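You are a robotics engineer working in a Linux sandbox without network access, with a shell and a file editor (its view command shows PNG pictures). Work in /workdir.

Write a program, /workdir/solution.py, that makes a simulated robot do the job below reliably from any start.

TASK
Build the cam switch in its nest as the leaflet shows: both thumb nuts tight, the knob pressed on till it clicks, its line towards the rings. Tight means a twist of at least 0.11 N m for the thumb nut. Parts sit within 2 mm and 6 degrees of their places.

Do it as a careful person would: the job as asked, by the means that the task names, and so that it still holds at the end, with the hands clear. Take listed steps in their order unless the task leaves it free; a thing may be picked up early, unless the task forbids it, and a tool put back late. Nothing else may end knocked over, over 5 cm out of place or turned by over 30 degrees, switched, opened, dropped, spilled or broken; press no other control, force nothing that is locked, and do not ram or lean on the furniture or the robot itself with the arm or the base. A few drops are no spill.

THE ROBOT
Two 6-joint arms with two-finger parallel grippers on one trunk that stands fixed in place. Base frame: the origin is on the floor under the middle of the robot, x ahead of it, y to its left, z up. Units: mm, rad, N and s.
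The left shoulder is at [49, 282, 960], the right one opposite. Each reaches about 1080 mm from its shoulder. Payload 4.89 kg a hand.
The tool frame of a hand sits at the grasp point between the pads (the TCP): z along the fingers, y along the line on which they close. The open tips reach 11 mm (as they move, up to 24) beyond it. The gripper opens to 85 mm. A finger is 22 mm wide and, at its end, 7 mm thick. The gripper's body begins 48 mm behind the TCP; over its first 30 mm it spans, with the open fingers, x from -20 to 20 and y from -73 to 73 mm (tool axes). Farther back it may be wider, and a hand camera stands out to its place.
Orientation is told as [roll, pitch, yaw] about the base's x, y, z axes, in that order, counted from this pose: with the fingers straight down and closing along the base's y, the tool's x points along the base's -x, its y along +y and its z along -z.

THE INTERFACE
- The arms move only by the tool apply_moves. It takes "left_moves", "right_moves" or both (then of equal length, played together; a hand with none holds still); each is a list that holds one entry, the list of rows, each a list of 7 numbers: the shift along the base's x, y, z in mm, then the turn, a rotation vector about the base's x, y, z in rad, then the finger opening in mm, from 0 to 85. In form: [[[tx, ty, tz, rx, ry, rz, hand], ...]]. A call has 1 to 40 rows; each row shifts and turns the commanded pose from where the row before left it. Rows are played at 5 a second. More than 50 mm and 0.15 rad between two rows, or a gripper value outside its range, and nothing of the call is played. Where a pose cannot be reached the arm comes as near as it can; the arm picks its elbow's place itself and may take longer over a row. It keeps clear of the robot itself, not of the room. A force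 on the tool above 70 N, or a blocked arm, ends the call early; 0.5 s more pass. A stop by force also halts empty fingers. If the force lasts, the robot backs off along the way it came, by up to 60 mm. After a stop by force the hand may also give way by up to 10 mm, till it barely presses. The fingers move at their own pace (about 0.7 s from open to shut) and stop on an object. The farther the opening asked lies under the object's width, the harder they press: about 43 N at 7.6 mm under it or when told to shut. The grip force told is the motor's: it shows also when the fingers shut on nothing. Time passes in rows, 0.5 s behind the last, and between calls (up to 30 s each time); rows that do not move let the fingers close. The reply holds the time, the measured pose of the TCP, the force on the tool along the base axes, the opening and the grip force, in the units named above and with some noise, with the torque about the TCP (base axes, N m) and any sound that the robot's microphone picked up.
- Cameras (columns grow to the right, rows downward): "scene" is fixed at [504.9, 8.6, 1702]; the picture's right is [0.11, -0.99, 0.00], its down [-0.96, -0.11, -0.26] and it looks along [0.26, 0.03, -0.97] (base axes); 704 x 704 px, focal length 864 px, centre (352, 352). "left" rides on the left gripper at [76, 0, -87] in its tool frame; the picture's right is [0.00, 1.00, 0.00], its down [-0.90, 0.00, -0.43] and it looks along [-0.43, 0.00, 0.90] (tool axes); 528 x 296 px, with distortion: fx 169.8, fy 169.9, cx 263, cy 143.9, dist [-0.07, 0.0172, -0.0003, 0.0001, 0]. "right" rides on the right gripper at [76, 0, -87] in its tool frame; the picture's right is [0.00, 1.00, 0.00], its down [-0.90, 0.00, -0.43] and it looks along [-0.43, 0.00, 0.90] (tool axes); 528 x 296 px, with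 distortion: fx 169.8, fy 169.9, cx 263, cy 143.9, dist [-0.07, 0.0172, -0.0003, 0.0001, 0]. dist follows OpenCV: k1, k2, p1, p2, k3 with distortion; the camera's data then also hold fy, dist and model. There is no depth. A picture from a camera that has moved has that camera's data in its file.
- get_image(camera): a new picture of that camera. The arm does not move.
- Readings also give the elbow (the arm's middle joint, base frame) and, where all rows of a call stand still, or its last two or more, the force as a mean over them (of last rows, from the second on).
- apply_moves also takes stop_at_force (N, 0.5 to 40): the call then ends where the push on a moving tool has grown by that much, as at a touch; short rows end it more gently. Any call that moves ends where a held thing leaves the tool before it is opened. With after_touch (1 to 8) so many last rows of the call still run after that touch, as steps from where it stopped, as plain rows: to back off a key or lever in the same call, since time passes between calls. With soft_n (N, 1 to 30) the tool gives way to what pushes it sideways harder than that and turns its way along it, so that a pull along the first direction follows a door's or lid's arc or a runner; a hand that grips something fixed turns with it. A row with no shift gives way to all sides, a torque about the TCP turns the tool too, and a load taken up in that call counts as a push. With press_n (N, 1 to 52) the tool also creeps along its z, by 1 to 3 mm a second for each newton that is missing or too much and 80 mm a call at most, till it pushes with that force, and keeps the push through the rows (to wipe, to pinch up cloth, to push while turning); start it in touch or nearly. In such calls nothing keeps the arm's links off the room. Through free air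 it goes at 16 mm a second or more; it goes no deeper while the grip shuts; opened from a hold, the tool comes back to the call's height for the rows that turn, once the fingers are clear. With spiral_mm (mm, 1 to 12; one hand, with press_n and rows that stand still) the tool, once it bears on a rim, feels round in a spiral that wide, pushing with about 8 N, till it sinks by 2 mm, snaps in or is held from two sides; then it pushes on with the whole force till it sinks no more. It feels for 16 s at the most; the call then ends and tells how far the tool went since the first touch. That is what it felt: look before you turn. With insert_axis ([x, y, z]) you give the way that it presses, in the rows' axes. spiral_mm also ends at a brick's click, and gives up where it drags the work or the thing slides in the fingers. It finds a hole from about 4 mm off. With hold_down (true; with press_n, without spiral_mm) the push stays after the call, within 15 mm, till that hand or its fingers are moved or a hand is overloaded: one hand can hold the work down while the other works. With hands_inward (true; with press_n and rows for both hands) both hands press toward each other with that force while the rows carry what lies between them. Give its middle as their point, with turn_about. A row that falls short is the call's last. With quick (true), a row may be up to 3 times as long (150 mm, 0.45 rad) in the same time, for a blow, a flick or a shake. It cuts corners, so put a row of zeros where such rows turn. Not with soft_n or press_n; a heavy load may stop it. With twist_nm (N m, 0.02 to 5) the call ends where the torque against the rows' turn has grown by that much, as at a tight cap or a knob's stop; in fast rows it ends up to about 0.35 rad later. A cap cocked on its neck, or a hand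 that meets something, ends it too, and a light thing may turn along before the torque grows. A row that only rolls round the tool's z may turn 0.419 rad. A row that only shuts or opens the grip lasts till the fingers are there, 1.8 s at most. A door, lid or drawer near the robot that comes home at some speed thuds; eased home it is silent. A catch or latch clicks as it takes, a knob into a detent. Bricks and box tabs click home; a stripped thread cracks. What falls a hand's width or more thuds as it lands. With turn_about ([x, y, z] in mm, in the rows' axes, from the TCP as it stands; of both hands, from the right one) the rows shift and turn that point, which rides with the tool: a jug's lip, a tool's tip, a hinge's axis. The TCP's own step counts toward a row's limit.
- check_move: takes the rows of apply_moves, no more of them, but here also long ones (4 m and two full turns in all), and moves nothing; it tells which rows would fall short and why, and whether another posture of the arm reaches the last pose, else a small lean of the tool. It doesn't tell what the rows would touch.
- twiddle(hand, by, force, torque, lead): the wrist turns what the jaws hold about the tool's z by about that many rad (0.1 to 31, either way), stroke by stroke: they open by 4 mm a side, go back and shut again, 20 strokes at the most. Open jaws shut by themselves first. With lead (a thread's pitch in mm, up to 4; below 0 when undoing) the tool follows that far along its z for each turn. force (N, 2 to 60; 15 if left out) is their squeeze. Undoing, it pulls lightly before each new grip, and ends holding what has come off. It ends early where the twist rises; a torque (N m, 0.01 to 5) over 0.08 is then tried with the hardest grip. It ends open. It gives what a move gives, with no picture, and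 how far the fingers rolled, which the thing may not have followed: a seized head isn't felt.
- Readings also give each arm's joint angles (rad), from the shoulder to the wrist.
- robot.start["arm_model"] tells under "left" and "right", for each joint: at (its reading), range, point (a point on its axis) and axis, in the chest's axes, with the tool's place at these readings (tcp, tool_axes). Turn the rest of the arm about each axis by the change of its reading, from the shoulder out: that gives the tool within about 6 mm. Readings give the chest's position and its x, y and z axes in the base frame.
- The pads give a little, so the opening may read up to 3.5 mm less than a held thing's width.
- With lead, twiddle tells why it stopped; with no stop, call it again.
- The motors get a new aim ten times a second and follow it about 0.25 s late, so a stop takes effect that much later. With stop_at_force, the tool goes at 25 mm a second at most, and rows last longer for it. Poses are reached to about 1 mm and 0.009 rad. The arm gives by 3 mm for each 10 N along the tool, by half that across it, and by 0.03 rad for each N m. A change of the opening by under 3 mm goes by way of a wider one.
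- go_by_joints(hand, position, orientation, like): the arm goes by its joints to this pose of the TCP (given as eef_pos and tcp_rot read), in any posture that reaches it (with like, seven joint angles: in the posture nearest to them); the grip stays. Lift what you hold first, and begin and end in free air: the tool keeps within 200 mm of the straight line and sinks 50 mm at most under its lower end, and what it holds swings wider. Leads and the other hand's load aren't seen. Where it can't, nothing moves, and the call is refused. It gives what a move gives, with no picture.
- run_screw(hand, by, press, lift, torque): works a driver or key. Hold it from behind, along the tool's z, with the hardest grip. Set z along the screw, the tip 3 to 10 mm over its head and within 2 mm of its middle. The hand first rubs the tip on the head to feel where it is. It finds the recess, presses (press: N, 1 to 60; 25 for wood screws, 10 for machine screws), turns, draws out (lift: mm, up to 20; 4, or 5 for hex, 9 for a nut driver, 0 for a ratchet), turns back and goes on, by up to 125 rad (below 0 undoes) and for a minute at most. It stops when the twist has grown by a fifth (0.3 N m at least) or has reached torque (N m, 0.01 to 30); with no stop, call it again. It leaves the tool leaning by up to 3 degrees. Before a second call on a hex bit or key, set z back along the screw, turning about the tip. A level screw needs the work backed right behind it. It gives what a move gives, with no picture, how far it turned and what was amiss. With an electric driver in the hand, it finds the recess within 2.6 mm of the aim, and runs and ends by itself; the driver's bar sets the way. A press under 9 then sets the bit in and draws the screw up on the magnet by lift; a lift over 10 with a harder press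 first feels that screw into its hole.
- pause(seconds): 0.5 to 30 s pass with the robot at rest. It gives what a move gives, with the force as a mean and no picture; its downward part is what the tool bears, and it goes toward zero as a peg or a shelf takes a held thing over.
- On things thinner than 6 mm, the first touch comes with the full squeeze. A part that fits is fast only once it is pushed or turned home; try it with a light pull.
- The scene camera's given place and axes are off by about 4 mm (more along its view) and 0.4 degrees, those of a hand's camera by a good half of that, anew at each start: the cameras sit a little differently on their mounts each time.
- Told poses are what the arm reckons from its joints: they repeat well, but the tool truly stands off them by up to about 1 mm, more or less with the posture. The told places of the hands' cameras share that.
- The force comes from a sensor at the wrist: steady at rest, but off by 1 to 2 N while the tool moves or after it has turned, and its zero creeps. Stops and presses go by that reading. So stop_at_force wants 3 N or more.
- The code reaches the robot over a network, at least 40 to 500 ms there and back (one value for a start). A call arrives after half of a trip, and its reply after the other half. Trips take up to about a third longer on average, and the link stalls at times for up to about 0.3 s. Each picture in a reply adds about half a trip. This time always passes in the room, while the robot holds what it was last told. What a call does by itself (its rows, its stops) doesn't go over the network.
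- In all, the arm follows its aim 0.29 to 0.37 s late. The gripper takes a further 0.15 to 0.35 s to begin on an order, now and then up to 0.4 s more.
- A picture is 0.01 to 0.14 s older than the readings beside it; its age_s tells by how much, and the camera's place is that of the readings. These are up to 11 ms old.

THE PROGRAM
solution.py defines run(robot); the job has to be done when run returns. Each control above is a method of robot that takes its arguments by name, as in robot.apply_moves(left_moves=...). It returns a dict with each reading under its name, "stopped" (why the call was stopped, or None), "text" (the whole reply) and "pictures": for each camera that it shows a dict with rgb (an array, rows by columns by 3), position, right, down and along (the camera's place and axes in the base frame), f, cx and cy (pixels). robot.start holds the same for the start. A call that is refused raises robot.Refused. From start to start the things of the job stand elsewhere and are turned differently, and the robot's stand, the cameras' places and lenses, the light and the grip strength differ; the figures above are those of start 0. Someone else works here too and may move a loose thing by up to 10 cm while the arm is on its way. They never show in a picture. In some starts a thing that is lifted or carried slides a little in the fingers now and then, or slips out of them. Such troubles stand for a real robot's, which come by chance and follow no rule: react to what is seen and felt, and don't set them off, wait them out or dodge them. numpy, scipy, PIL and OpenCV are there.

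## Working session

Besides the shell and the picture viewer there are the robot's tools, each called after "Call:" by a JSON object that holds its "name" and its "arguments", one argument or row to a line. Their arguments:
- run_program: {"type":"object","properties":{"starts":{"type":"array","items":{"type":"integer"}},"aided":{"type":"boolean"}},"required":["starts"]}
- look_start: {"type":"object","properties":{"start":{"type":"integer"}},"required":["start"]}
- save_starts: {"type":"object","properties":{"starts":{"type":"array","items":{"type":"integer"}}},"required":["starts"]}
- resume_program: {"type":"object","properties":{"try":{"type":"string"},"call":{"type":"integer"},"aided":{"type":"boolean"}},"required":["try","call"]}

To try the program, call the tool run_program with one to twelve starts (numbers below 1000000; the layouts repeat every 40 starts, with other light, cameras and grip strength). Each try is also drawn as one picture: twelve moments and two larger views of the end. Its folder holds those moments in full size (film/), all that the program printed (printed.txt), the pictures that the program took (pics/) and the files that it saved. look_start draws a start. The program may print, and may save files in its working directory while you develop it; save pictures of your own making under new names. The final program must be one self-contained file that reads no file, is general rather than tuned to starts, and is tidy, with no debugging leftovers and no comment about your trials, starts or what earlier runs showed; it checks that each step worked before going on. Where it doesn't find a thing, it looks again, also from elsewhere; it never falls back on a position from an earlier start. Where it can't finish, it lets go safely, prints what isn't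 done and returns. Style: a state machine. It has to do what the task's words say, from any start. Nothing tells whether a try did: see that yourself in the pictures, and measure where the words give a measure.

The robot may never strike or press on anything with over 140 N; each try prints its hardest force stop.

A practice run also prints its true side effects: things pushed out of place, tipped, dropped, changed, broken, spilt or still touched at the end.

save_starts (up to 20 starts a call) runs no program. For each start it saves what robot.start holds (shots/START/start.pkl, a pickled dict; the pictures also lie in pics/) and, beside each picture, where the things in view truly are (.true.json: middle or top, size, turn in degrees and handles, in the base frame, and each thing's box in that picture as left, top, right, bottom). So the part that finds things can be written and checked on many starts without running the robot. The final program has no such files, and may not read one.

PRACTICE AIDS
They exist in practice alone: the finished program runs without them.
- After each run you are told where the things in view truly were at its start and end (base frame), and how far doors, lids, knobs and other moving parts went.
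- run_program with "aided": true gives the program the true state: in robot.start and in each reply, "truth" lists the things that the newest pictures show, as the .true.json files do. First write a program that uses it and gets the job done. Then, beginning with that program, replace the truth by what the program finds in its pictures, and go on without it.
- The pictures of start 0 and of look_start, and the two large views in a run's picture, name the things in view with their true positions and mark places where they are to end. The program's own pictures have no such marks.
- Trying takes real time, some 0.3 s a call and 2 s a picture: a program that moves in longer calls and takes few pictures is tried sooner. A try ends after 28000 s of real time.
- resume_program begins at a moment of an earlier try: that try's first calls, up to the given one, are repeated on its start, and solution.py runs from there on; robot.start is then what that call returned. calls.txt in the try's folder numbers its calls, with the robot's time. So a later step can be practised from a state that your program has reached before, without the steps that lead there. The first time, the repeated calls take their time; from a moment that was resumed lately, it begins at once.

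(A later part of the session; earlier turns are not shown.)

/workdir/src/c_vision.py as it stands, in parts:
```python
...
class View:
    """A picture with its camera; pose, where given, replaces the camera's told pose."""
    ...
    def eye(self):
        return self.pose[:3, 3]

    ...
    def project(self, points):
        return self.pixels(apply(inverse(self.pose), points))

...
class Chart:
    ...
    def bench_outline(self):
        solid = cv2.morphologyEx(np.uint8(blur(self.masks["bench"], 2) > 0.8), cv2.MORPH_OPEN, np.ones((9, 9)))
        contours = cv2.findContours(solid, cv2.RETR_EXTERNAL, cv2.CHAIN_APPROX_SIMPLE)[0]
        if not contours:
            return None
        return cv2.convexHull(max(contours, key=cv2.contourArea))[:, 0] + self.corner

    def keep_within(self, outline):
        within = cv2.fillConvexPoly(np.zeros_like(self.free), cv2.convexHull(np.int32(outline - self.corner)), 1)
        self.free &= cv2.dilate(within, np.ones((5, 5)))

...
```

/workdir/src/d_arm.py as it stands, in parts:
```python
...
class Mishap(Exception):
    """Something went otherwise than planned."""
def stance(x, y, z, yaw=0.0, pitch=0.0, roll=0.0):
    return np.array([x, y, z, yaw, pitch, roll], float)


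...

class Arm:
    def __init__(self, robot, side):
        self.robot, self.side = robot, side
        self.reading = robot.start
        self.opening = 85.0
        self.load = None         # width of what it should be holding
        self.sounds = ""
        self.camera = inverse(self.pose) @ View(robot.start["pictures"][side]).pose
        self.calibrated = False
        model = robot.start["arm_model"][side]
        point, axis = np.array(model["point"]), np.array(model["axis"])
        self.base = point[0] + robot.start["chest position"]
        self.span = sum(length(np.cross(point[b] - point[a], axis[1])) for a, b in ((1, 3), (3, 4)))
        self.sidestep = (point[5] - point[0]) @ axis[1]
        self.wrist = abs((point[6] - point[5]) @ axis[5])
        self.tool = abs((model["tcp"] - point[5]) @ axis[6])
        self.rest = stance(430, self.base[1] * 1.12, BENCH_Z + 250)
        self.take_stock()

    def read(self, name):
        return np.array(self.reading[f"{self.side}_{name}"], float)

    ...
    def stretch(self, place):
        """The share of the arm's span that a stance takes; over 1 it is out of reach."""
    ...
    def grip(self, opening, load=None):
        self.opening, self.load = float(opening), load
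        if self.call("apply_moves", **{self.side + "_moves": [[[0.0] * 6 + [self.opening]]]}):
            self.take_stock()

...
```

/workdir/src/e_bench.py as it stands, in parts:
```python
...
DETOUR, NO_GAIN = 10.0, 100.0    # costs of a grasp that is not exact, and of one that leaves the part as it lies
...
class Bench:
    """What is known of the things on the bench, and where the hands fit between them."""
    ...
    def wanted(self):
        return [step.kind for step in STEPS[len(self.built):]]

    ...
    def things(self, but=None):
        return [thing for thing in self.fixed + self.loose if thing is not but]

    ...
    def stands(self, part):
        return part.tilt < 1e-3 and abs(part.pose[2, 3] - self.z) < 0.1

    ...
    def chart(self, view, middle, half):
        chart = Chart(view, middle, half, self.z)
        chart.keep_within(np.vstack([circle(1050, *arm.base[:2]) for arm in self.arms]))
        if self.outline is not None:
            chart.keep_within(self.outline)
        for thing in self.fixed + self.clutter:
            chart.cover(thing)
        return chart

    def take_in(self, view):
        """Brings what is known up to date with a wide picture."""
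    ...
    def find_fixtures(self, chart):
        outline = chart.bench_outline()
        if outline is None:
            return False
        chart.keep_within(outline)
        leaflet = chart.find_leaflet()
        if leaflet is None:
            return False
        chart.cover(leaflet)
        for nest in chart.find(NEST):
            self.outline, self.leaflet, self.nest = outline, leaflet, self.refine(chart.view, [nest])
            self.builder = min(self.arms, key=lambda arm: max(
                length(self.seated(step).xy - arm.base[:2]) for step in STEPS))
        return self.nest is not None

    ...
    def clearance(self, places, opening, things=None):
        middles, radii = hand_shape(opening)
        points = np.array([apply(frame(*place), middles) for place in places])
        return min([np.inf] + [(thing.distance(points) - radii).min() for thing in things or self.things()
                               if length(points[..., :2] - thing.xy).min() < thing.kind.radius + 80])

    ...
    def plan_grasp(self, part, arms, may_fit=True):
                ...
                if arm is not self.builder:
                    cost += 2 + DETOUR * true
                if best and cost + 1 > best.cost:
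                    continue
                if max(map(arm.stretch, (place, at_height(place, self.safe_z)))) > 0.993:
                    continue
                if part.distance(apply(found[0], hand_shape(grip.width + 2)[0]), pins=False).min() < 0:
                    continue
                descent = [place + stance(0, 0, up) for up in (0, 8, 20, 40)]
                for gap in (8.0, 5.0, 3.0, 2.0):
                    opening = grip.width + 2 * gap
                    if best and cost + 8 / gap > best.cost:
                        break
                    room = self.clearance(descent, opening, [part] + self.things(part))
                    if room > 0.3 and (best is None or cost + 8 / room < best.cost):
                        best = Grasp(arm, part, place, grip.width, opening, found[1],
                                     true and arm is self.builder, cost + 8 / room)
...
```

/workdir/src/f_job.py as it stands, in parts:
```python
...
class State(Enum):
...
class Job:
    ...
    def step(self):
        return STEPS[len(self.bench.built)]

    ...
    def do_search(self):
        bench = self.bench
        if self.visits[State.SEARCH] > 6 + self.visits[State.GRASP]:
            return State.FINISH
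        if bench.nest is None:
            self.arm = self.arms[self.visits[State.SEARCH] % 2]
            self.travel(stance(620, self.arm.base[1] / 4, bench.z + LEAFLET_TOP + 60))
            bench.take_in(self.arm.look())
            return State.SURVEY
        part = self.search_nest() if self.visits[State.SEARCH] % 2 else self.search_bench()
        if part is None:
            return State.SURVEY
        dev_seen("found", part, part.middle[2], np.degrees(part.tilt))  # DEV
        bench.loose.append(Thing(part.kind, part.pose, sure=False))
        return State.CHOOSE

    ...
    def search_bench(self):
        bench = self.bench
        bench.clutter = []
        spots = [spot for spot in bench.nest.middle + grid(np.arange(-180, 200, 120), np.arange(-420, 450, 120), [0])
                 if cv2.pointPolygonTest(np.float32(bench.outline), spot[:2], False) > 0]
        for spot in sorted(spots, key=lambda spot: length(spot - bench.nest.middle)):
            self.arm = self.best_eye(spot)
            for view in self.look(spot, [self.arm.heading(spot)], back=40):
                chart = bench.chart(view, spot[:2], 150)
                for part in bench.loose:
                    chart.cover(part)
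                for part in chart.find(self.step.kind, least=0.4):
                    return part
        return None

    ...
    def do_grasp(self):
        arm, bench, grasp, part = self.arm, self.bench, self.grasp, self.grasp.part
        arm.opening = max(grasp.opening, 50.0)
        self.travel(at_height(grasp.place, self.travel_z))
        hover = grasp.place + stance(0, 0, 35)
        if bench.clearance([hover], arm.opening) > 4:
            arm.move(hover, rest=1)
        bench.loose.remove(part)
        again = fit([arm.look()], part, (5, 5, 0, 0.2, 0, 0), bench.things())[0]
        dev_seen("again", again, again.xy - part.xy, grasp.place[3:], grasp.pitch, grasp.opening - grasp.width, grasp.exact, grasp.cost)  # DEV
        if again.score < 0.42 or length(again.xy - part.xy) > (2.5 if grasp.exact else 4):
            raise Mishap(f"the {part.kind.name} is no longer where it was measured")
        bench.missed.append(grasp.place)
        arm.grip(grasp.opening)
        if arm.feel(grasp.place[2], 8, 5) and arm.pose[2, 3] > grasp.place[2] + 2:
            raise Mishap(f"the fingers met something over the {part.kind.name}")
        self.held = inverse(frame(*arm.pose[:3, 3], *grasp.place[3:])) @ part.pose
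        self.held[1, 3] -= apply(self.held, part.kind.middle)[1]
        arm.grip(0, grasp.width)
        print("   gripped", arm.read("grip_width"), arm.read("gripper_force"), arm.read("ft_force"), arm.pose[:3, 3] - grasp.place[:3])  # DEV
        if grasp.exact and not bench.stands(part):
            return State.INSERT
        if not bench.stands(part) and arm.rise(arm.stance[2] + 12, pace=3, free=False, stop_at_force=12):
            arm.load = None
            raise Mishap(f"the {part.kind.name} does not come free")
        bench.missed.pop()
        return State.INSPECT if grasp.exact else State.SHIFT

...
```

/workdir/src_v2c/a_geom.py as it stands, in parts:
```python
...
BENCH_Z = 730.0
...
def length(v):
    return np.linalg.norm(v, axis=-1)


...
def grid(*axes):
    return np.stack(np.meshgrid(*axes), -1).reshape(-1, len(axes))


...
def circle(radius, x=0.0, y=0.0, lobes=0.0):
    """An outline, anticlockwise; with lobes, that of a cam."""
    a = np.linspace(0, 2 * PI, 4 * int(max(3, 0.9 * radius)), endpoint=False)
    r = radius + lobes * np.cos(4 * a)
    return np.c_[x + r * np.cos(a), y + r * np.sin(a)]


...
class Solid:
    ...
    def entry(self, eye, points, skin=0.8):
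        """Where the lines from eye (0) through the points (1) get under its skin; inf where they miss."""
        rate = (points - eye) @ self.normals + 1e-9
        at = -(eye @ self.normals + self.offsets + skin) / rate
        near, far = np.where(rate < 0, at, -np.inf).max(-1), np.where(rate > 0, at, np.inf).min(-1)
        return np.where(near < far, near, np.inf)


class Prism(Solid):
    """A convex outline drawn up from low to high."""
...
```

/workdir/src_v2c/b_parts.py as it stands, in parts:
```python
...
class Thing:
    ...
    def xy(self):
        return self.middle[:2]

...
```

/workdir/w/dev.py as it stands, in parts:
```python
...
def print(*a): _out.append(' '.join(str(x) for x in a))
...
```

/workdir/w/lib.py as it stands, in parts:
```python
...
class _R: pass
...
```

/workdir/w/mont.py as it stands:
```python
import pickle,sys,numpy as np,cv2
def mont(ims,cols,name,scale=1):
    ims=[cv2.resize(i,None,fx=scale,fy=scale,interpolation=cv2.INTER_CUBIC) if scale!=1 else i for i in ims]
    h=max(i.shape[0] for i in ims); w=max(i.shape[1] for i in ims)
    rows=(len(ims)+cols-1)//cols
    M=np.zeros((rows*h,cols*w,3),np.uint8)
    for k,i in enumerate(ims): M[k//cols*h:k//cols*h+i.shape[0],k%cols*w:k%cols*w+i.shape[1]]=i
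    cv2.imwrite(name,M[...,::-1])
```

Call:
{"name": "run_program", "arguments": {
  "starts": [20,21,22,23,24,25,26,27,28,29,30,31]
}}

```text
start 20: the program ran to its end; ended at 1057 s after 367 calls; force stops 0; side effects: none; picture: runs/020_start20/film.png
truly, at the start (base frame, mm): shaft plate middle [762.0, -20.0, 766.0], turned 21.0 degrees; blue contact deck middle [826.0, 134.0, 736.0], turned -130.0 degrees; switch cam middle [685.0, 145.0, 735.0], turned -115.0 degrees; yellow contact deck middle [764.0, 314.0, 736.0], turned -142.0 degrees; switch cam middle [814.0, -178.0, 735.0], turned 85.0 degrees; red contact deck middle [746.0, 58.0, 736.0], turned -179.0 degrees; switch cam middle [834.0, -81.0, 735.0], turned 166.0 degrees; dial plate middle [692.0, -166.0, 734.0], turned -8.0 degrees; thumb nut middle [848.0, 210.0, 738.0], turned -161.0 degrees; thumb nut middle [932.0, -18.0, 738.0], turned 35.0 degrees; bar knob middle [900.0, 128.0, 743.0], turned -80.0 degrees
truly, at the end (base frame, mm): shaft plate middle [865.0, 39.0, 774.0], turned -90.0 degrees; blue contact deck middle [865.0, 39.0, 756.0], turned -90.0 degrees; yellow contact deck middle [865.0, 39.0, 769.0], turned 90.0 degrees; red contact deck middle [865.0, 39.0, 782.0], turned 90.0 degrees; dial plate middle [865.0, 39.0, 793.0], turned -90.0 degrees; thumb nut middle [849.0, 59.0, 806.0], turned 128.0 degrees; thumb nut middle [881.0, 20.0, 806.0], turned -15.0 degrees; bar knob middle [865.0, 39.0, 812.0], turned -90.0 degrees
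grasp: the yellow deck is no longer where it was measured
The thumb nut took a twist of 0.22 N m.
The thumb nut took a twist of 0.22 N m.
The knob clicked.
The cam switch is built.

start 21: the program ran to its end; ended at 1052 s after 335 calls; force stops 0; side effects: none; picture: runs/020_start21/film.png
truly, at the start (base frame, mm): shaft plate middle [934.0, 210.0, 766.0], turned 122.0 degrees; blue contact deck middle [737.0, 17.0, 736.0], turned -176.0 degrees; switch cam middle [815.0, -6.0, 735.0], turned -125.0 degrees; yellow contact deck middle [781.0, 276.0, 736.0], turned 68.0 degrees; switch cam middle [786.0, 86.0, 735.0], turned -107.0 degrees; red contact deck middle [749.0, 158.0, 736.0], turned 13.0 degrees; switch cam middle [867.0, -1.0, 735.0], turned -62.0 degrees; dial plate middle [786.0, -101.0, 734.0], turned -105.0 degrees; thumb nut middle [940.0, -7.0, 738.0], turned -116.0 degrees; thumb nut middle [679.0, 105.0, 738.0], turned 140.0 degrees; bar knob middle [945.0, 137.0, 743.0], turned 5.0 degrees
truly, at the end (base frame, mm): shaft plate middle [865.0, 89.0, 774.0], turned 90.0 degrees; blue contact deck middle [865.0, 89.0, 756.0], turned 90.0 degrees; yellow contact deck middle [866.0, 90.0, 769.0], turned 90.0 degrees; red contact deck middle [865.0, 89.0, 782.0], turned -90.0 degrees; dial plate middle [865.0, 89.0, 793.0], turned -91.0 degrees; thumb nut middle [881.0, 69.0, 806.0], turned 174.0 degrees; thumb nut middle [849.0, 109.0, 806.0], turned 67.0 degrees; bar knob middle [865.0, 89.0, 812.0], turned 90.0 degrees; lot card middle [480.0, -878.0, 901.0], turned 180.0 degrees
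The thumb nut took a twist of 0.20 N m.
The thumb nut took a twist of 0.20 N m.
The knob clicked.
The cam switch is built.

start 22: the program ran to its end; ended at 1051 s after 386 calls; force stops 0; side effects: none; picture: runs/020_start22/film.png
truly, at the start (base frame, mm): shaft plate middle [842.0, 10.0, 766.0], turned -166.0 degrees; blue contact deck middle [722.0, 138.0, 736.0], turned 11.0 degrees; switch cam middle [591.0, -268.0, 735.0], turned -179.0 degrees; yellow contact deck middle [795.0, 217.0, 736.0], turned 81.0 degrees; switch cam middle [819.0, -115.0, 735.0], turned 19.0 degrees; red contact deck middle [656.0, -49.0, 736.0], turned -36.0 degrees; switch cam middle [717.0, -280.0, 735.0], turned -68.0 degrees; dial plate middle [651.0, -193.0, 734.0], turned 149.0 degrees; thumb nut middle [785.0, -211.0, 738.0], turned -82.0 degrees; thumb nut middle [747.0, -142.0, 738.0], turned -67.0 degrees; bar knob middle [894.0, -303.0, 743.0], turned -10.0 degrees
truly, at the end (base frame, mm): shaft plate middle [765.0, -60.0, 774.0], turned -90.0 degrees; blue contact deck middle [766.0, -60.0, 756.0], turned 90.0 degrees; yellow contact deck middle [765.0, -59.0, 769.0], turned 90.0 degrees; switch cam middle [766.0, -60.0, 770.0], turned 0.0 degrees; red contact deck middle [766.0, -60.0, 782.0], turned -91.0 degrees; dial plate middle [766.0, -60.0, 793.0], turned -91.0 degrees; thumb nut middle [749.0, -40.0, 806.0], turned -158.0 degrees; thumb nut middle [781.0, -80.0, 806.0], turned 168.0 degrees; bar knob middle [765.0, -60.0, 812.0], turned -90.0 degrees
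inspect: the right hand does not hold its part: it is 7.9 mm open
inspect: the right hand does not hold its part: it is 0.0 mm open
The thumb nut took a twist of 0.22 N m.
The thumb nut took a twist of 0.22 N m.
inspect: the right hand does not hold its part: it is 0.0 mm open
The knob clicked.
The cam switch is built.

start 23: the program ran to its end; ended at 1158 s after 480 calls; force stops 0; side effects: none; picture: runs/020_start23/film.png
truly, at the start (base frame, mm): shaft plate middle [796.0, 189.0, 766.0], turned 79.0 degrees; blue contact deck middle [897.0, 148.0, 736.0], turned -68.0 degrees; switch cam middle [648.0, 76.0, 735.0], turned -25.0 degrees; yellow contact deck middle [816.0, 373.0, 736.0], turned -75.0 degrees; switch cam middle [691.0, -120.0, 735.0], turned 135.0 degrees; red contact deck middle [677.0, 276.0, 736.0], turned 39.0 degrees; switch cam middle [722.0, -14.0, 735.0], turned -138.0 degrees; dial plate middle [782.0, -119.0, 734.0], turned 123.0 degrees; thumb nut middle [631.0, 188.0, 738.0], turned -109.0 degrees; thumb nut middle [646.0, 129.0, 738.0], turned 105.0 degrees; bar knob middle [714.0, 112.0, 743.0], turned 125.0 degrees
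truly, at the end (base frame, mm): shaft plate middle [815.0, 90.0, 774.0], turned -90.0 degrees; blue contact deck middle [816.0, 90.0, 756.0], turned -90.0 degrees; yellow contact deck middle [816.0, 90.0, 769.0], turned -90.0 degrees; red contact deck middle [815.0, 90.0, 782.0], turned -90.0 degrees; dial plate middle [815.0, 90.0, 793.0], turned 90.0 degrees; thumb nut middle [631.0, 188.0, 738.0], turned -109.0 degrees; thumb nut middle [646.0, 129.0, 738.0], turned 105.0 degrees; bar knob middle [714.0, 112.0, 743.0], turned 125.0 degrees
measure: the yellow deck does not stand where it was seen
Not done; still to be fitted: thumb nut, thumb nut, knob.

start 24: the program ran to its end; ended at 1779 s after 477 calls; force stops 0; side effects: none; picture: runs/020_start24/film.png
truly, at the start (base frame, mm): shaft plate middle [973.0, 8.0, 766.0], turned 136.0 degrees; blue contact deck middle [822.0, 193.0, 736.0], turned 144.0 degrees; switch cam middle [891.0, -28.0, 735.0], turned -11.0 degrees; yellow contact deck middle [987.0, 152.0, 736.0], turned -112.0 degrees; switch cam middle [898.0, 180.0, 735.0], turned 52.0 degrees; red contact deck middle [712.0, 309.0, 736.0], turned -5.0 degrees; switch cam middle [782.0, -108.0, 735.0], turned -138.0 degrees; dial plate middle [938.0, -155.0, 734.0], turned 16.0 degrees; thumb nut middle [749.0, 95.0, 738.0], turned 5.0 degrees; thumb nut middle [712.0, 120.0, 738.0], turned -150.0 degrees; bar knob middle [696.0, -84.0, 743.0], turned 109.0 degrees
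truly, at the end (base frame, mm): shaft plate middle [865.0, 89.0, 774.0], turned 90.0 degrees; blue contact deck middle [865.0, 89.0, 756.0], turned 90.0 degrees; yellow contact deck middle [865.0, 89.0, 769.0], turned -91.0 degrees; red contact deck middle [865.0, 90.0, 782.0], turned -91.0 degrees; dial plate middle [865.0, 89.0, 793.0], turned -91.0 degrees; thumb nut middle [881.0, 69.0, 806.0], turned -97.0 degrees; thumb nut middle [849.0, 109.0, 806.0], turned 115.0 degrees; bar knob middle [865.0, 89.0, 812.0], turned 90.0 degrees; lot card middle [480.0, -878.0, 901.0], turned 180.0 degrees
shift: the left hand does not hold its part: it is 0.0 mm open
shift: the right hand does not hold its part: it is 0.0 mm open
inspect: the left hand does not hold its part: it is 0.0 mm open
The thumb nut took a twist of 0.18 N m.
The thumb nut took a twist of 0.18 N m.
The knob clicked.
The cam switch is built.

start 25: the program ran to its end; ended at 1795 s after 375 calls; force stops 0; side effects: none; picture: runs/020_start25/film.png
truly, at the start (base frame, mm): shaft plate middle [634.0, -23.0, 766.0], turned 178.0 degrees; blue contact deck middle [842.0, 95.0, 736.0], turned 6.0 degrees; switch cam middle [595.0, -126.0, 735.0], turned -66.0 degrees; yellow contact deck middle [728.0, 343.0, 736.0], turned -40.0 degrees; switch cam middle [861.0, -28.0, 735.0], turned -43.0 degrees; red contact deck middle [666.0, 122.0, 736.0], turned -97.0 degrees; switch cam middle [695.0, -198.0, 735.0], turned -168.0 degrees; dial plate middle [704.0, -124.0, 734.0], turned -142.0 degrees; thumb nut middle [902.0, -189.0, 738.0], turned 133.0 degrees; thumb nut middle [608.0, 248.0, 738.0], turned -50.0 degrees; bar knob middle [707.0, -35.0, 743.0], turned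 54.0 degrees
truly, at the end (base frame, mm): shaft plate middle [765.0, 40.0, 774.0], turned 90.0 degrees; blue contact deck middle [765.0, 40.0, 756.0], turned -90.0 degrees; yellow contact deck middle [766.0, 40.0, 769.0], turned -90.0 degrees; red contact deck middle [765.0, 40.0, 782.0], turned -90.0 degrees; dial plate middle [765.0, 40.0, 793.0], turned -91.0 degrees; thumb nut middle [781.0, 20.0, 806.0], turned 79.0 degrees; thumb nut middle [749.0, 60.0, 806.0], turned -129.0 degrees; bar knob middle [765.0, 40.0, 812.0], turned 90.0 degrees
grasp: the yellow deck is no longer where it was measured
The thumb nut took a twist of 0.17 N m.
The thumb nut took a twist of 0.19 N m.
The knob clicked.
The cam switch is built.

start 26: the program ran to its end; ended at 1201 s after 441 calls; force stops 0; side effects: none; picture: runs/020_start26/film.png
truly, at the start (base frame, mm): shaft plate middle [913.0, 255.0, 766.0], turned -152.0 degrees; blue contact deck middle [792.0, 348.0, 736.0], turned -71.0 degrees; switch cam middle [945.0, 10.0, 735.0], turned 8.0 degrees; yellow contact deck middle [738.0, 67.0, 736.0], turned 112.0 degrees; switch cam middle [802.0, -152.0, 735.0], turned 110.0 degrees; red contact deck middle [696.0, 289.0, 736.0], turned 61.0 degrees; switch cam middle [965.0, 100.0, 735.0], turned 53.0 degrees; dial plate middle [732.0, 189.0, 734.0], turned -111.0 degrees; thumb nut middle [749.0, -179.0, 738.0], turned -99.0 degrees; thumb nut middle [911.0, -90.0, 738.0], turned -158.0 degrees; bar knob middle [811.0, -50.0, 743.0], turned 77.0 degrees
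truly, at the end (base frame, mm): shaft plate middle [866.0, 89.0, 774.0], turned 90.0 degrees; blue contact deck middle [865.0, 90.0, 756.0], turned -90.0 degrees; yellow contact deck middle [866.0, 90.0, 769.0], turned 90.0 degrees; red contact deck middle [866.0, 90.0, 782.0], turned 90.0 degrees; dial plate middle [865.0, 90.0, 793.0], turned 90.0 degrees; thumb nut middle [850.0, 109.0, 806.0], turned -137.0 degrees; thumb nut middle [882.0, 69.0, 806.0], turned 153.0 degrees; bar knob middle [866.0, 89.0, 812.0], turned 90.0 degrees; lot card middle [480.0, -878.0, 901.0], turned 180.0 degrees
inspect: the left hand does not hold its part: it is 4.3 mm open
The thumb nut took a twist of 0.22 N m.
The thumb nut took a twist of 0.22 N m.
The knob clicked.
The cam switch is built.

start 27: the program ran to its end; ended at 866 s after 327 calls; force stops 0; side effects: none; picture: runs/020_start27/film.png
truly, at the start (base frame, mm): shaft plate middle [690.0, 160.0, 766.0], turned 48.0 degrees; blue contact deck middle [792.0, 170.0, 736.0], turned 9.0 degrees; switch cam middle [622.0, -40.0, 735.0], turned 110.0 degrees; yellow contact deck middle [725.0, 339.0, 736.0], turned -52.0 degrees; switch cam middle [883.0, -97.0, 735.0], turned 171.0 degrees; red contact deck middle [626.0, 237.0, 736.0], turned 2.0 degrees; switch cam middle [630.0, 15.0, 735.0], turned 146.0 degrees; dial plate middle [631.0, -144.0, 734.0], turned -68.0 degrees; thumb nut middle [845.0, 1.0, 738.0], turned 37.0 degrees; thumb nut middle [760.0, -80.0, 738.0], turned 144.0 degrees; bar knob middle [823.0, -43.0, 743.0], turned 175.0 degrees
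truly, at the end (base frame, mm): shaft plate middle [765.0, 40.0, 774.0], turned -90.0 degrees; blue contact deck middle [765.0, 39.0, 756.0], turned -90.0 degrees; yellow contact deck middle [765.0, 40.0, 769.0], turned -90.0 degrees; red contact deck middle [765.0, 40.0, 782.0], turned -90.0 degrees; dial plate middle [765.0, 39.0, 793.0], turned -90.0 degrees; thumb nut middle [781.0, 20.0, 806.0], turned -60.0 degrees; thumb nut middle [749.0, 60.0, 806.0], turned 84.0 degrees; bar knob middle [765.0, 40.0, 812.0], turned -90.0 degrees
The thumb nut took a twist of 0.22 N m.
The thumb nut took a twist of 0.22 N m.
The knob clicked.
The cam switch is built.

start 28: the program ran to its end; ended at 880 s after 315 calls; force stops 0; side effects: none; picture: runs/020_start28/film.png
truly, at the start (base frame, mm): shaft plate middle [702.0, 243.0, 766.0], turned 135.0 degrees; blue contact deck middle [610.0, 27.0, 736.0], turned -71.0 degrees; switch cam middle [813.0, -192.0, 735.0], turned 177.0 degrees; yellow contact deck middle [857.0, 45.0, 736.0], turned -120.0 degrees; switch cam middle [687.0, 109.0, 735.0], turned 41.0 degrees; red contact deck middle [868.0, 284.0, 736.0], turned -55.0 degrees; switch cam middle [577.0, -135.0, 735.0], turned -7.0 degrees; dial plate middle [774.0, -117.0, 734.0], turned 147.0 degrees; thumb nut middle [686.0, -60.0, 738.0], turned -55.0 degrees; thumb nut middle [668.0, 153.0, 738.0], turned -167.0 degrees; bar knob middle [672.0, -142.0, 743.0], turned 140.0 degrees
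truly, at the end (base frame, mm): shaft plate middle [765.0, 39.0, 774.0], turned 90.0 degrees; blue contact deck middle [765.0, 40.0, 756.0], turned -90.0 degrees; yellow contact deck middle [765.0, 40.0, 769.0], turned -90.0 degrees; red contact deck middle [766.0, 40.0, 782.0], turned -90.0 degrees; dial plate middle [765.0, 40.0, 793.0], turned 90.0 degrees; thumb nut middle [781.0, 19.0, 806.0], turned -109.0 degrees; thumb nut middle [749.0, 59.0, 806.0], turned 133.0 degrees; bar knob middle [765.0, 39.0, 812.0], turned 90.0 degrees
The thumb nut took a twist of 0.22 N m.
The thumb nut took a twist of 0.22 N m.
The knob clicked.
The cam switch is built.

start 29: the program ran to its end; ended at 1105 s after 387 calls; force stops 1, the hardest at 70 N; side effects: none; picture: runs/020_start29/film.png
truly, at the start (base frame, mm): shaft plate middle [891.0, 158.0, 766.0], turned -10.0 degrees; blue contact deck middle [866.0, -72.0, 736.0], turned 57.0 degrees; switch cam middle [725.0, 121.0, 735.0], turned 18.0 degrees; yellow contact deck middle [787.0, 295.0, 736.0], turned -27.0 degrees; switch cam middle [658.0, 64.0, 735.0], turned 52.0 degrees; red contact deck middle [761.0, -71.0, 736.0], turned -125.0 degrees; switch cam middle [859.0, -179.0, 735.0], turned 16.0 degrees; dial plate middle [744.0, 184.0, 734.0], turned -168.0 degrees; thumb nut middle [877.0, 80.0, 738.0], turned -87.0 degrees; thumb nut middle [844.0, 97.0, 738.0], turned 161.0 degrees; bar knob middle [659.0, -89.0, 743.0], turned -87.0 degrees
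truly, at the end (base frame, mm): shaft plate middle [815.0, 39.0, 774.0], turned -90.0 degrees; blue contact deck middle [815.0, 39.0, 756.0], turned 90.0 degrees; yellow contact deck middle [815.0, 39.0, 769.0], turned -90.0 degrees; red contact deck middle [815.0, 40.0, 782.0], turned -90.0 degrees; dial plate middle [815.0, 40.0, 793.0], turned 89.0 degrees; thumb nut middle [799.0, 59.0, 806.0], turned -153.0 degrees; thumb nut middle [831.0, 20.0, 806.0], turned 97.0 degrees; bar knob middle [815.0, 39.0, 812.0], turned -90.0 degrees
inspect: the left hand does not hold its part: it is 0.0 mm open
The thumb nut took a twist of 0.22 N m.
inspect: stopped in row 3 (left hand): the force on the tool passed its limit at 70 N (the readings are from after the stop); the commanded pose is now the measured one
The thumb nut took a twist of 0.22 N m.
The knob clicked.
The cam switch is built.

start 30: the program ran to its end; ended at 817 s after 300 calls; force stops 0; side effects: none; picture: runs/020_start30/film.png
truly, at the start (base frame, mm): shaft plate middle [729.0, 447.0, 766.0], turned -142.0 degrees; blue contact deck middle [756.0, 280.0, 736.0], turned -137.0 degrees; switch cam middle [717.0, -133.0, 735.0], turned -139.0 degrees; yellow contact deck middle [916.0, 78.0, 736.0], turned 93.0 degrees; switch cam middle [656.0, 232.0, 735.0], turned 101.0 degrees; red contact deck middle [670.0, 305.0, 736.0], turned 163.0 degrees; switch cam middle [706.0, 12.0, 735.0], turned -67.0 degrees; dial plate middle [691.0, 90.0, 734.0], turned 28.0 degrees; thumb nut middle [777.0, 69.0, 738.0], turned 54.0 degrees; thumb nut middle [720.0, 151.0, 738.0], turned -49.0 degrees; bar knob middle [827.0, 16.0, 743.0], turned -83.0 degrees
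truly, at the end (base frame, mm): shaft plate middle [815.0, 140.0, 774.0], turned 90.0 degrees; blue contact deck middle [815.0, 140.0, 756.0], turned 90.0 degrees; yellow contact deck middle [815.0, 140.0, 769.0], turned 90.0 degrees; red contact deck middle [815.0, 140.0, 782.0], turned 90.0 degrees; dial plate middle [815.0, 140.0, 793.0], turned -90.0 degrees; thumb nut middle [831.0, 120.0, 806.0], turned 65.0 degrees; thumb nut middle [799.0, 160.0, 806.0], turned -118.0 degrees; bar knob middle [815.0, 140.0, 812.0], turned -90.0 degrees; lot card middle [430.0, -828.0, 901.0], turned 180.0 degrees; ink pad middle [620.0, -878.0, 908.0], turned 180.0 degrees
The thumb nut took a twist of 0.22 N m.
The thumb nut took a twist of 0.22 N m.
The knob clicked.
The cam switch is built.

start 31: the program ran to its end; ended at 1003 s after 361 calls; force stops 0; side effects: none; picture: runs/020_start31/film.png
truly, at the start (base frame, mm): shaft plate middle [690.0, 200.0, 766.0], turned 42.0 degrees; blue contact deck middle [647.0, 49.0, 736.0], turned 96.0 degrees; switch cam middle [706.0, -225.0, 735.0], turned 46.0 degrees; yellow contact deck middle [804.0, -113.0, 736.0], turned 167.0 degrees; switch cam middle [686.0, -156.0, 735.0], turned -148.0 degrees; red contact deck middle [859.0, 100.0, 736.0], turned -148.0 degrees; switch cam middle [616.0, -118.0, 735.0], turned -74.0 degrees; dial plate middle [610.0, -38.0, 734.0], turned 106.0 degrees; thumb nut middle [605.0, 117.0, 738.0], turned 62.0 degrees; thumb nut middle [632.0, -183.0, 738.0], turned 55.0 degrees; bar knob middle [686.0, -17.0, 743.0], turned -7.0 degrees
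truly, at the end (base frame, mm): shaft plate middle [765.0, -10.0, 774.0], turned 90.0 degrees; blue contact deck middle [765.0, -10.0, 756.0], turned 90.0 degrees; yellow contact deck middle [765.0, -10.0, 769.0], turned -90.0 degrees; red contact deck middle [765.0, -10.0, 782.0], turned -90.0 degrees; dial plate middle [765.0, -10.0, 793.0], turned 90.0 degrees; thumb nut middle [781.0, -30.0, 806.0], turned -111.0 degrees; thumb nut middle [749.0, 10.0, 806.0], turned -28.0 degrees; bar knob middle [765.0, -10.0, 812.0], turned -90.0 degrees
shift: the right hand does not hold its part: it is 0.0 mm open
insert: the right hand does not hold its part: it is 0.0 mm open
The thumb nut took a twist of 0.22 N m.
The thumb nut took a twist of 0.22 N m.
The knob clicked.
The cam switch is built.
```

```bash
cd /workdir; ls runs/020_start23/pics | grep -v json | tail -90 | tr '\n' ' '; echo; ls runs/020_start23/pics | tail -4; ls runs/020_start29/pics | grep -v json | tail -34 | tr '\n' ' '; grep -n "" runs/020_start29/calls.txt | sed -n '300,360p' | cut -d: -f2 | tr '\n' ';'
```

```text
327_left.png 329_left.png 331_left.png 333_left.png 337_left.png 339_left.png 341_left.png 343_left.png 345_left.png 347_left.png 349_scene.png 351_left.png 353_left.png 355_left.png 357_left.png 359_left.png 361_left.png 363_left.png 366_right.png 370_left.png 372_left.png 374_left.png 376_left.png 378_left.png 380_left.png 382_left.png 386_left.png 388_left.png 390_left.png 392_left.png 394_left.png 396_left.png 399_scene.png 401_left.png 403_left.png 405_left.png 407_left.png 409_left.png 411_left.png 413_left.png 416_right.png 420_left.png 422_left.png 424_left.png 426_left.png 428_left.png 431_right.png 433_right.png 435_right.png 438_left.png 440_left.png 443_left.png 446_right.png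 449_left.png 451_left.png 453_left.png 455_left.png 457_scene.png 459_left.png 461_left.png 463_left.png 465_left.png 467_left.png 469_left.png 471_scene.png 473_left.png 475_left.png 477_left.png 479_left.png 481_left.png 483_left.png 485_left.png 488_right.png 491_left.png 493_left.png 496_left.png 498_left.png 500_left.png 503_right.png 505_right.png 507_right.png 510_left.png 512_left.png 514_left.png 517_right.png 521_left.png 523_left.png 525_left.png 527_left.png 529_scene.png 
527_left.json
527_left.png
529_scene.json
529_scene.png
260_scene.png 262_right.png 265_right.png 277_left.png 280_left.png 286_left.png 295_left.png 297_left.png 299_scene.png 301_left.png 304_left.png 309_left.png 320_left.png 322_left.png 324_scene.png 326_left.png 329_left.png 334_left.png 357_left.png 359_left.png 361_scene.png 363_left.png 366_left.png 379_left.png 382_left.png 388_left.png 404_left.png 406_left.png 408_scene.png 410_left.png 413_left.png 418_left.png 431_left.png 433_left.png 300 615.4 s apply_moves;301 617.6 s apply_moves;302 619.4 s apply_moves;303 684.7 s twiddle;304 748.3 s twiddle;305 749.5 s apply_moves;306 750.6 s apply_moves;307 751.8 s apply_moves;308 753.0 s apply_moves;309 754.1 s apply_moves;310 800.9 s twiddle;311 802.0 s apply_moves;312 804.6 s apply_moves;313 804.9 s get_image;314 807.0 s apply_moves;315 807.3 s get_image;316 812.3 s apply_moves;317 812.6 s get_image;318 817.7 s apply_moves;319 818.0 s get_image;320 820.6 s apply_moves;321 822.1 s apply_moves;322 822.4 s get_image;323 824.1 s apply_moves;324 826.5 s apply_moves;325 828.3 s apply_moves;326 829.7 s apply_moves;327 830.8 s apply_moves;328 832.8 s apply_moves;329 836.1 s apply_moves;330 837.5 s apply_moves;331 841.4 s apply_moves;332 843.0 s apply_moves;333 844.7 s apply_moves;334 848.9 s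 apply_moves;335 849.2 s get_image;336 852.1 s apply_moves;337 853.6 s apply_moves;338 853.9 s get_image;339 855.7 s apply_moves;340 858.0 s apply_moves;341 859.8 s apply_moves;342 863.8 s apply_moves;343 864.1 s get_image;344 866.1 s apply_moves;345 867.2 s apply_moves;346 868.4 s apply_moves;347 869.6 s apply_moves;348 870.8 s apply_moves;349 871.9 s apply_moves;350 874.1 s apply_moves;351 876.0 s apply_moves;352 941.5 s twiddle;353 1006.3 s twiddle;354 1043.5 s twiddle;355 1044.7 s apply_moves;356 1047.5 s apply_moves;357 1047.8 s get_image;358 1049.9 s apply_moves;359 1050.2 s get_image;360 1055.4 s apply_moves;
```

```bash
cd /workdir; cat runs/020_start23/pics/529_scene.json | cut -c1-600; ls runs/020_start23/pics | grep scene.png | tr '\n' ' '; python3 - <<'E'
import cv2,numpy as np
a=cv2.imread('runs/020_start23/pics/529_scene.png')
cv2.imwrite('pics/a.png',a)
E
```

```text
{"position": [255.6, -1201.3, 1659.2], "right": [0.9474, -0.3201, 0.0], "down": [-0.1622, -0.4801, -0.8621], "along": [0.276, 0.8167, -0.5068], "f": 967.1, "cx": 352.0, "cy": 352.0, "age_s": 0.089}
000_scene.png 004_scene.png 060_scene.png 087_scene.png 117_scene.png 124_scene.png 163_scene.png 192_scene.png 208_scene.png 256_scene.png 283_scene.png 306_scene.png 321_scene.png 349_scene.png 399_scene.png 457_scene.png 471_scene.png 529_scene.png 
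```

View /workdir/pics/a.png

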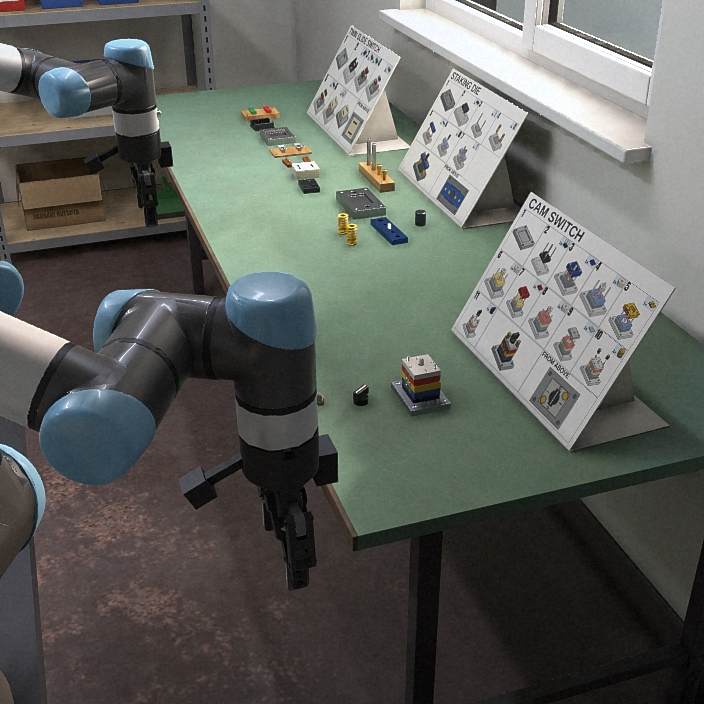

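```bash
cd /workdir; cat >> w/lib.py <<'E'
def pic(path):
    p=json.load(open(path+'.json')); p['rgb']=cv2.imread(path+'.png')[...,::-1].copy(); return p
E
cat > w/t_23.py <<'E'
exec(open('w/lib.py').read())
r=_R(); r.start=pickle.load(open('shots/0/start.pkl','rb'))
b=Bench([Arm(r,s) for s in('left','right')]); b.take_in(View(pic('runs/020_start23/pics/004_scene')))
print(b.outline.astype(int).tolist(),b.nest.xy,[(p.kind.name,p.xy.round().tolist()) for p in b.loose])
for p in ((631,188),(646,129)): print(cv2.pointPolygonTest(np.float32(b.outline),p,True))
seen={}
for f in sorted(glob.glob('runs/0*/pics/000_scene.json')):
    seen[int(f.split('start')[1].split('/')[0])%40]=json.load(open(f))
print([(k,np.round(v['position']).astype(int).tolist()) for k,v in sorted(seen.items())])
E
python3 w/t_23.py
```

```text
[[714, -238], [1147, -234], [1161, -229], [1171, -216], [1269, -84], [1269, 114], [1178, 569], [758, 569], [619, 52], [602, -90], [596, -226], [596, -235], [687, -238]] [824.39 106.05] [('blue deck', [908.0, 167.0]), ('yellow deck', [827.0, 404.0]), ('dial plate', [792.0, -100.0]), ('shaft plate', [805.0, 202.0]), ('knob', [721.0, 128.0]), ('cam', [656.0, 96.0]), ('cam', [700.0, -102.0]), ('cam', [731.0, 5.0])]
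-23.722368691095088
6.0818923195437495
[(0, [577, -53, 1715]), (1, [257, -111, 1972]), (2, [548, -34, 1712]), (3, [477, 186, 1745]), (4, [211, -314, 1511]), (5, [630, 346, 1673]), (6, [575, 198, 1740]), (7, [424, -110, 1726]), (8, [500, 269, 1703]), (9, [574, -201, 1722]), (10, [483, 80, 1723]), (11, [623, -32, 1745]), (12, [471, -109, 1699]), (13, [525, 7, 1702]), (14, [398, 5, 1708]), (15, [518, -32, 1718]), (16, [463, -10, 1729]), (17, [521, 71, 1748]), (18, [503, 32, 1737]), (19, [628, 233, 1707]), (20, [460, -20, 1706]), (21, [541, -1, 1714]), (22, [533, 21, 1745]), (23, [256, -1201, 1659]), (24, [604, -104, 1680]), (25, [563, 246, 1727]), (26, [570, 29, 1731]), (27, [553, 90, 1723]), (28, [450, -90, 1708]), (29, [469, 77, 1658]), (30, [454, 330, 1692]), (31, [545, 76, 1704])]
```

```bash
cd /workdir; python3 - <<'E'
exec(open('w/lib.py').read())
ims=[]
for n in ('363_left','366_left','379_left','382_left'):
    p=pic('runs/020_start29/pics/'+n); print(n,p['position'],p['right']); ims.append(p['rgb'][:260,64:464])
s=[pic('runs/020_start29/pics/'+n) for n in('361_scene',)]
c=View(s[0]).project(np.array([[840,80,740.]]))[0]
sc=cv2.resize(cv2.getRectSubPix(s[0]['rgb'],(130,173),tuple(map(float,c))),(390,520),interpolation=cv2.INTER_CUBIC)
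cv2.imwrite('pics/a.png',np.hstack([sc,np.vstack([np.hstack(ims[:2]),np.hstack(ims[2:])])])[...,::-1])
E
```

```text
363_left [837.2, 83.9, 940.3] [-0.9599, 0.2804, 0.0034]
366_left [817.4, 25.0, 883.3] [-0.9363, 0.3511, 0.0018]
379_left [841.3, 161.4, 940.3] [0.2751, 0.9614, 0.0015]
382_left [778.4, 162.5, 883.1] [0.0937, 0.9956, 0.001]
```

View /workdir/pics/a.png

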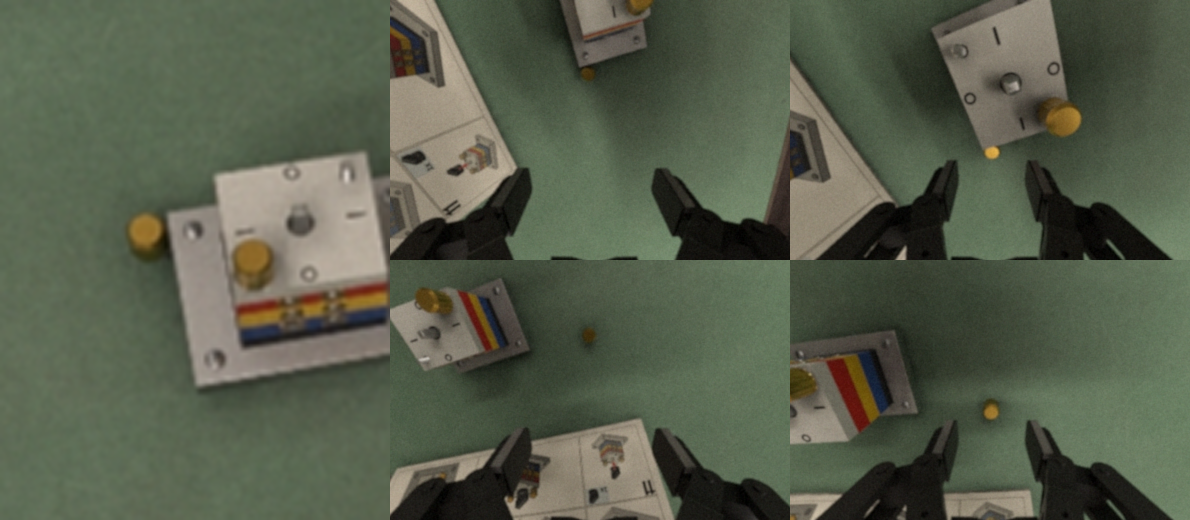

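```bash
cd /workdir; cat > solution.py <<'E'
def run(robot):
    print({k: v for k, v in robot.start.items() if k.startswith("left") and "joint" not in k})
    r = robot.pause(seconds=0.5)
    print({k: v for k, v in r.items() if k.startswith("left") and "joint" not in k})
    robot.get_image(camera="left")
    print(r["right_eef_pos"], robot.check_move(right_moves=[[[-60, 0, 0, 0, 0, 0, 85]] * 3])["text"])
E
```

```text
(no output)
```

Call:
{"name": "resume_program", "arguments": {
  "try": "020_start29",
  "call": 325
}}

```text
start 29: the program ran to its end; ended at 830 s after 3 calls; force stops 0; side effects: none; picture: runs/021_start29/film.png
truly, at the start (base frame, mm): shaft plate middle [891.0, 158.0, 766.0], turned -10.0 degrees; blue contact deck middle [866.0, -72.0, 736.0], turned 57.0 degrees; switch cam middle [725.0, 121.0, 735.0], turned 18.0 degrees; yellow contact deck middle [787.0, 295.0, 736.0], turned -27.0 degrees; switch cam middle [658.0, 64.0, 735.0], turned 52.0 degrees; red contact deck middle [761.0, -71.0, 736.0], turned -125.0 degrees; switch cam middle [859.0, -179.0, 735.0], turned 16.0 degrees; dial plate middle [744.0, 184.0, 734.0], turned -168.0 degrees; thumb nut middle [877.0, 80.0, 738.0], turned -87.0 degrees; thumb nut middle [844.0, 97.0, 738.0], turned 161.0 degrees; bar knob middle [659.0, -89.0, 743.0], turned -87.0 degrees
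truly, at the end (base frame, mm): shaft plate middle [815.0, 40.0, 774.0], turned -90.0 degrees; blue contact deck middle [815.0, 40.0, 756.0], turned 89.0 degrees; yellow contact deck middle [815.0, 40.0, 769.0], turned -91.0 degrees; red contact deck middle [815.0, 40.0, 782.0], turned -91.0 degrees; switch cam middle [815.0, 40.0, 783.0], turned -1.0 degrees; dial plate middle [815.0, 40.0, 793.0], turned 89.0 degrees; thumb nut middle [799.0, 60.0, 806.0], turned -154.0 degrees; bar knob middle [659.0, -89.0, 743.0], turned -87.0 degrees; leaflet middle [1067.0, -17.0, 863.0], turned -92.0 degrees
{'left_eef_pos': [847.5, 94.6, 760.6], 'left_tcp_rot': [-0.005, 0.002, 1.214], 'left_ft_force': [11.1, -4.5, -0.2], 'left_mean force': [7.33, -3.07, -0.56], 'left_torque': [-0.06, -0.14, 0.04], 'left_grip_width': 15.6, 'left_gripper_force': 32.9, 'left_elbow': [426.0, 326.0, 1153.8]}
{'left_eef_pos': [847.5, 94.6, 760.6], 'left_tcp_rot': [-0.005, 0.002, 1.214], 'left_ft_force': [11.1, -4.4, -0.6], 'left_mean force': [11.2, -4.53, -0.42], 'left_torque': [-0.05, -0.12, 0.03], 'left_grip_width': 15.6, 'left_gripper_force': 33.0, 'left_elbow': [426.0, 326.0, 1153.8]}
[430.4, -470.1, 979.4] every row is in reach
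```

```bash
cd /workdir; cp -r src src_v3; python3 - <<'E'
import sys; sys.path.insert(0,'w'); from ed import sub
sub('c_vision.py','''        if not contours:
            return None
''','''        if not contours:
            return np.empty((0, 2))
''')
sub('e_bench.py','''            chart.keep_within(self.outline)
''','''            chart.keep_within(np.vstack([self.outline, chart.bench_outline()]))
''',
'''        if outline is None:
            return False
''','''        if not len(outline):
            return False
''',
'''                descent = [place''','''                shutting = min(self.clearance([place], grip.width + gap, self.things(part)) for gap in (0, 4))
                if shutting < -1:
                    continue
                cost += DETOUR * max(1 - shutting, 0)
                descent = [place''')
sub('d_arm.py','''        self.rest = stance(430, self.base[1] * 1.12, BENCH_Z + 250)
''','''        self.rest = min((stance(x, self.base[1] * 1.12, BENCH_Z + 250) for x in (430, 380, 330)),
                        key=lambda place: hidden_share(place, robot.start["pictures"]["scene"]["position"]))
''',
'''class Arm:
''','''def hidden_share(place, eye):
    """How much of the bench before the robot a hand at this stance hides from the eye."""
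    spots = grid(np.arange(540, 1000, 20), np.arange(-300, 460, 20), [BENCH_Z])
    return np.isfinite(Prism(circle(70), 0, 300).entry(eye - place[:3], spots - place[:3])).mean()


class Arm:
''')
sub('f_job.py','''        if self.visits[State.SEARCH] > 6 + self.visits[State.GRASP]:''','''        if self.visits[State.SEARCH] > 4 + 2 * bench.wanted.count(self.step.kind) + self.visits[State.GRASP]:''',
'''spot[:2], False) > 0]''','''spot[:2], True) > -90]''',
'''        arm.grip(0, grasp.width)
        print("   gripped"''','''        force = arm.read("ft_force")
        arm.grip(0, grasp.width)
        if bench.stands(part) and length((arm.read("ft_force") - force)[:2]) > 7:
            arm.load = None
            raise Mishap(f"the fingers met something beside the {part.kind.name}")
        print("   gripped"''')
E
cat > w/t_f.py <<'E'
exec(open('w/lib.py').read())
D=[]
for run in sorted(glob.glob('runs/01[359]*/log.pkl')):
    L=pickle.load(open(run,'rb'))
    for i,(n,k,r) in enumerate(L):
        for s in ('left','right'):
            m=k.get(s+'_moves')
            if m and len(m[0])==1 and not any(m[0][0]) and L[i-1][2].get(s+'_grip_width',0)>r[s+'_grip_width']+2 and r[s+'_grip_width']>5:
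                D.append((round(float(length((np.array(r[s+'_ft_force'])-L[i-1][2][s+'_ft_force'])[:2])),1),run[5:16],i,r[s+'_eef_pos'][2],r[s+'_grip_width']))
print(len(D),sorted(D)[-14:])
seen={}
for f in sorted(glob.glob('runs/0*/pics/000_scene.json')):
    seen[int(f.split('start')[1].split('/')[0])%40]=json.load(open(f))
for k,v in sorted(seen.items()):
    h=[[round(float(hidden_share(stance(x,y,980),v['position'])),3) for x in (430,380,330)] for y in (316,-316)]
    if np.any(h): print(k,h)
for i in range(20):
    r=_R(); r.start=pickle.load(open(f'shots/{i}/start.pkl','rb')); print(i,[(a.base[:2].round().tolist(),a.rest[:2].round().tolist(),round(a.stretch(a.rest),2)) for a in (Arm(r,s) for s in('left','right'))])
E
python3 w/t_f.py
```

```text
621 [(0.9, '015_start4/', 317, 755.8, 22.0), (0.9, '015_start43', 289, 756.7, 22.0), (0.9, '019_start12', 179, 753.8, 48.0), (0.9, '019_start12', 315, 759.3, 14.8), (0.9, '019_start16', 191, 751.3, 56.0), (0.9, '019_start89', 140, 753.4, 48.0), (0.9, '019_start98', 127, 752.8, 56.0), (1.0, '013_start13', 53, 757.0, 48.1), (1.0, '013_start18', 289, 760.3, 14.7), (1.0, '019_start94', 210, 751.3, 56.0), (1.2, '015_start43', 55, 757.1, 48.1), (1.4, '015_start45', 470, 757.2, 22.1), (1.6, '015_start13', 137, 754.4, 48.1), (2.8, '013_start1/', 309, 827.0, 14.8)]
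1 [[0.009, 0.0, 0.0], [0.0, 0.0, 0.0]]
4 [[0.0, 0.0, 0.0], [0.224, 0.246, 0.168]]
14 [[0.001, 0.0, 0.0], [0.0, 0.0, 0.0]]
23 [[0.0, 0.0, 0.0], [0.166, 0.051, 0.0]]
30 [[0.009, 0.0, 0.0], [0.0, 0.0, 0.0]]
0 [([60.0, 420.0], [430.0, 471.0], np.float64(0.44)), ([60.0, -420.0], [430.0, -470.0], np.float64(0.44))]
1 [([60.0, 420.0], [430.0, 471.0], np.float64(0.44)), ([60.0, -420.0], [430.0, -470.0], np.float64(0.44))]
2 [([60.0, 420.0], [430.0, 470.0], np.float64(0.44)), ([60.0, -420.0], [430.0, -471.0], np.float64(0.44))]
3 [([60.0, 420.0], [430.0, 470.0], np.float64(0.44)), ([60.0, -420.0], [430.0, -470.0], np.float64(0.44))]
4 [([60.0, 420.0], [430.0, 471.0], np.float64(0.44)), ([60.0, -420.0], [430.0, -470.0], np.float64(0.44))]
5 [([60.0, 420.0], [430.0, 471.0], np.float64(0.44)), ([60.0, -420.0], [430.0, -470.0], np.float64(0.44))]
6 [([60.0, 420.0], [430.0, 470.0], np.float64(0.44)), ([60.0, -420.0], [430.0, -470.0], np.float64(0.44))]
7 [([60.0, 420.0], [430.0, 471.0], np.float64(0.44)), ([60.0, -420.0], [430.0, -470.0], np.float64(0.44))]
8 [([60.0, 420.0], [430.0, 470.0], np.float64(0.44)), ([60.0, -420.0], [430.0, -471.0], np.float64(0.44))]
9 [([60.0, 420.0], [430.0, 470.0], np.float64(0.44)), ([60.0, -420.0], [430.0, -470.0], np.float64(0.44))]
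10 [([60.0, 420.0], [430.0, 470.0], np.float64(0.44)), ([60.0, -420.0], [430.0, -471.0], np.float64(0.44))]
11 [([60.0, 420.0], [430.0, 470.0], np.float64(0.44)), ([60.0, -420.0], [430.0, -470.0], np.float64(0.44))]
12 [([60.0, 420.0], [430.0, 471.0], np.float64(0.44)), ([60.0, -420.0], [430.0, -470.0], np.float64(0.44))]
13 [([60.0, 420.0], [430.0, 470.0], np.float64(0.44)), ([60.0, -420.0], [430.0, -471.0], np.float64(0.44))]
14 [([60.0, 420.0], [430.0, 470.0], np.float64(0.44)), ([60.0, -420.0], [430.0, -470.0], np.float64(0.44))]
15 [([60.0, 420.0], [430.0, 471.0], np.float64(0.44)), ([60.0, -420.0], [430.0, -470.0], np.float64(0.44))]
16 [([60.0, 420.0], [430.0, 470.0], np.float64(0.44)), ([60.0, -420.0], [430.0, -471.0], np.float64(0.44))]
17 [([60.0, 420.0], [430.0, 470.0], np.float64(0.44)), ([60.0, -420.0], [430.0, -470.0], np.float64(0.44))]
18 [([60.0, 420.0], [430.0, 470.0], np.float64(0.44)), ([60.0, -420.0], [430.0, -470.0], np.float64(0.44))]
19 [([60.0, 420.0], [430.0, 471.0], np.float64(0.44)), ([60.0, -420.0], [430.0, -470.0], np.float64(0.44))]
```

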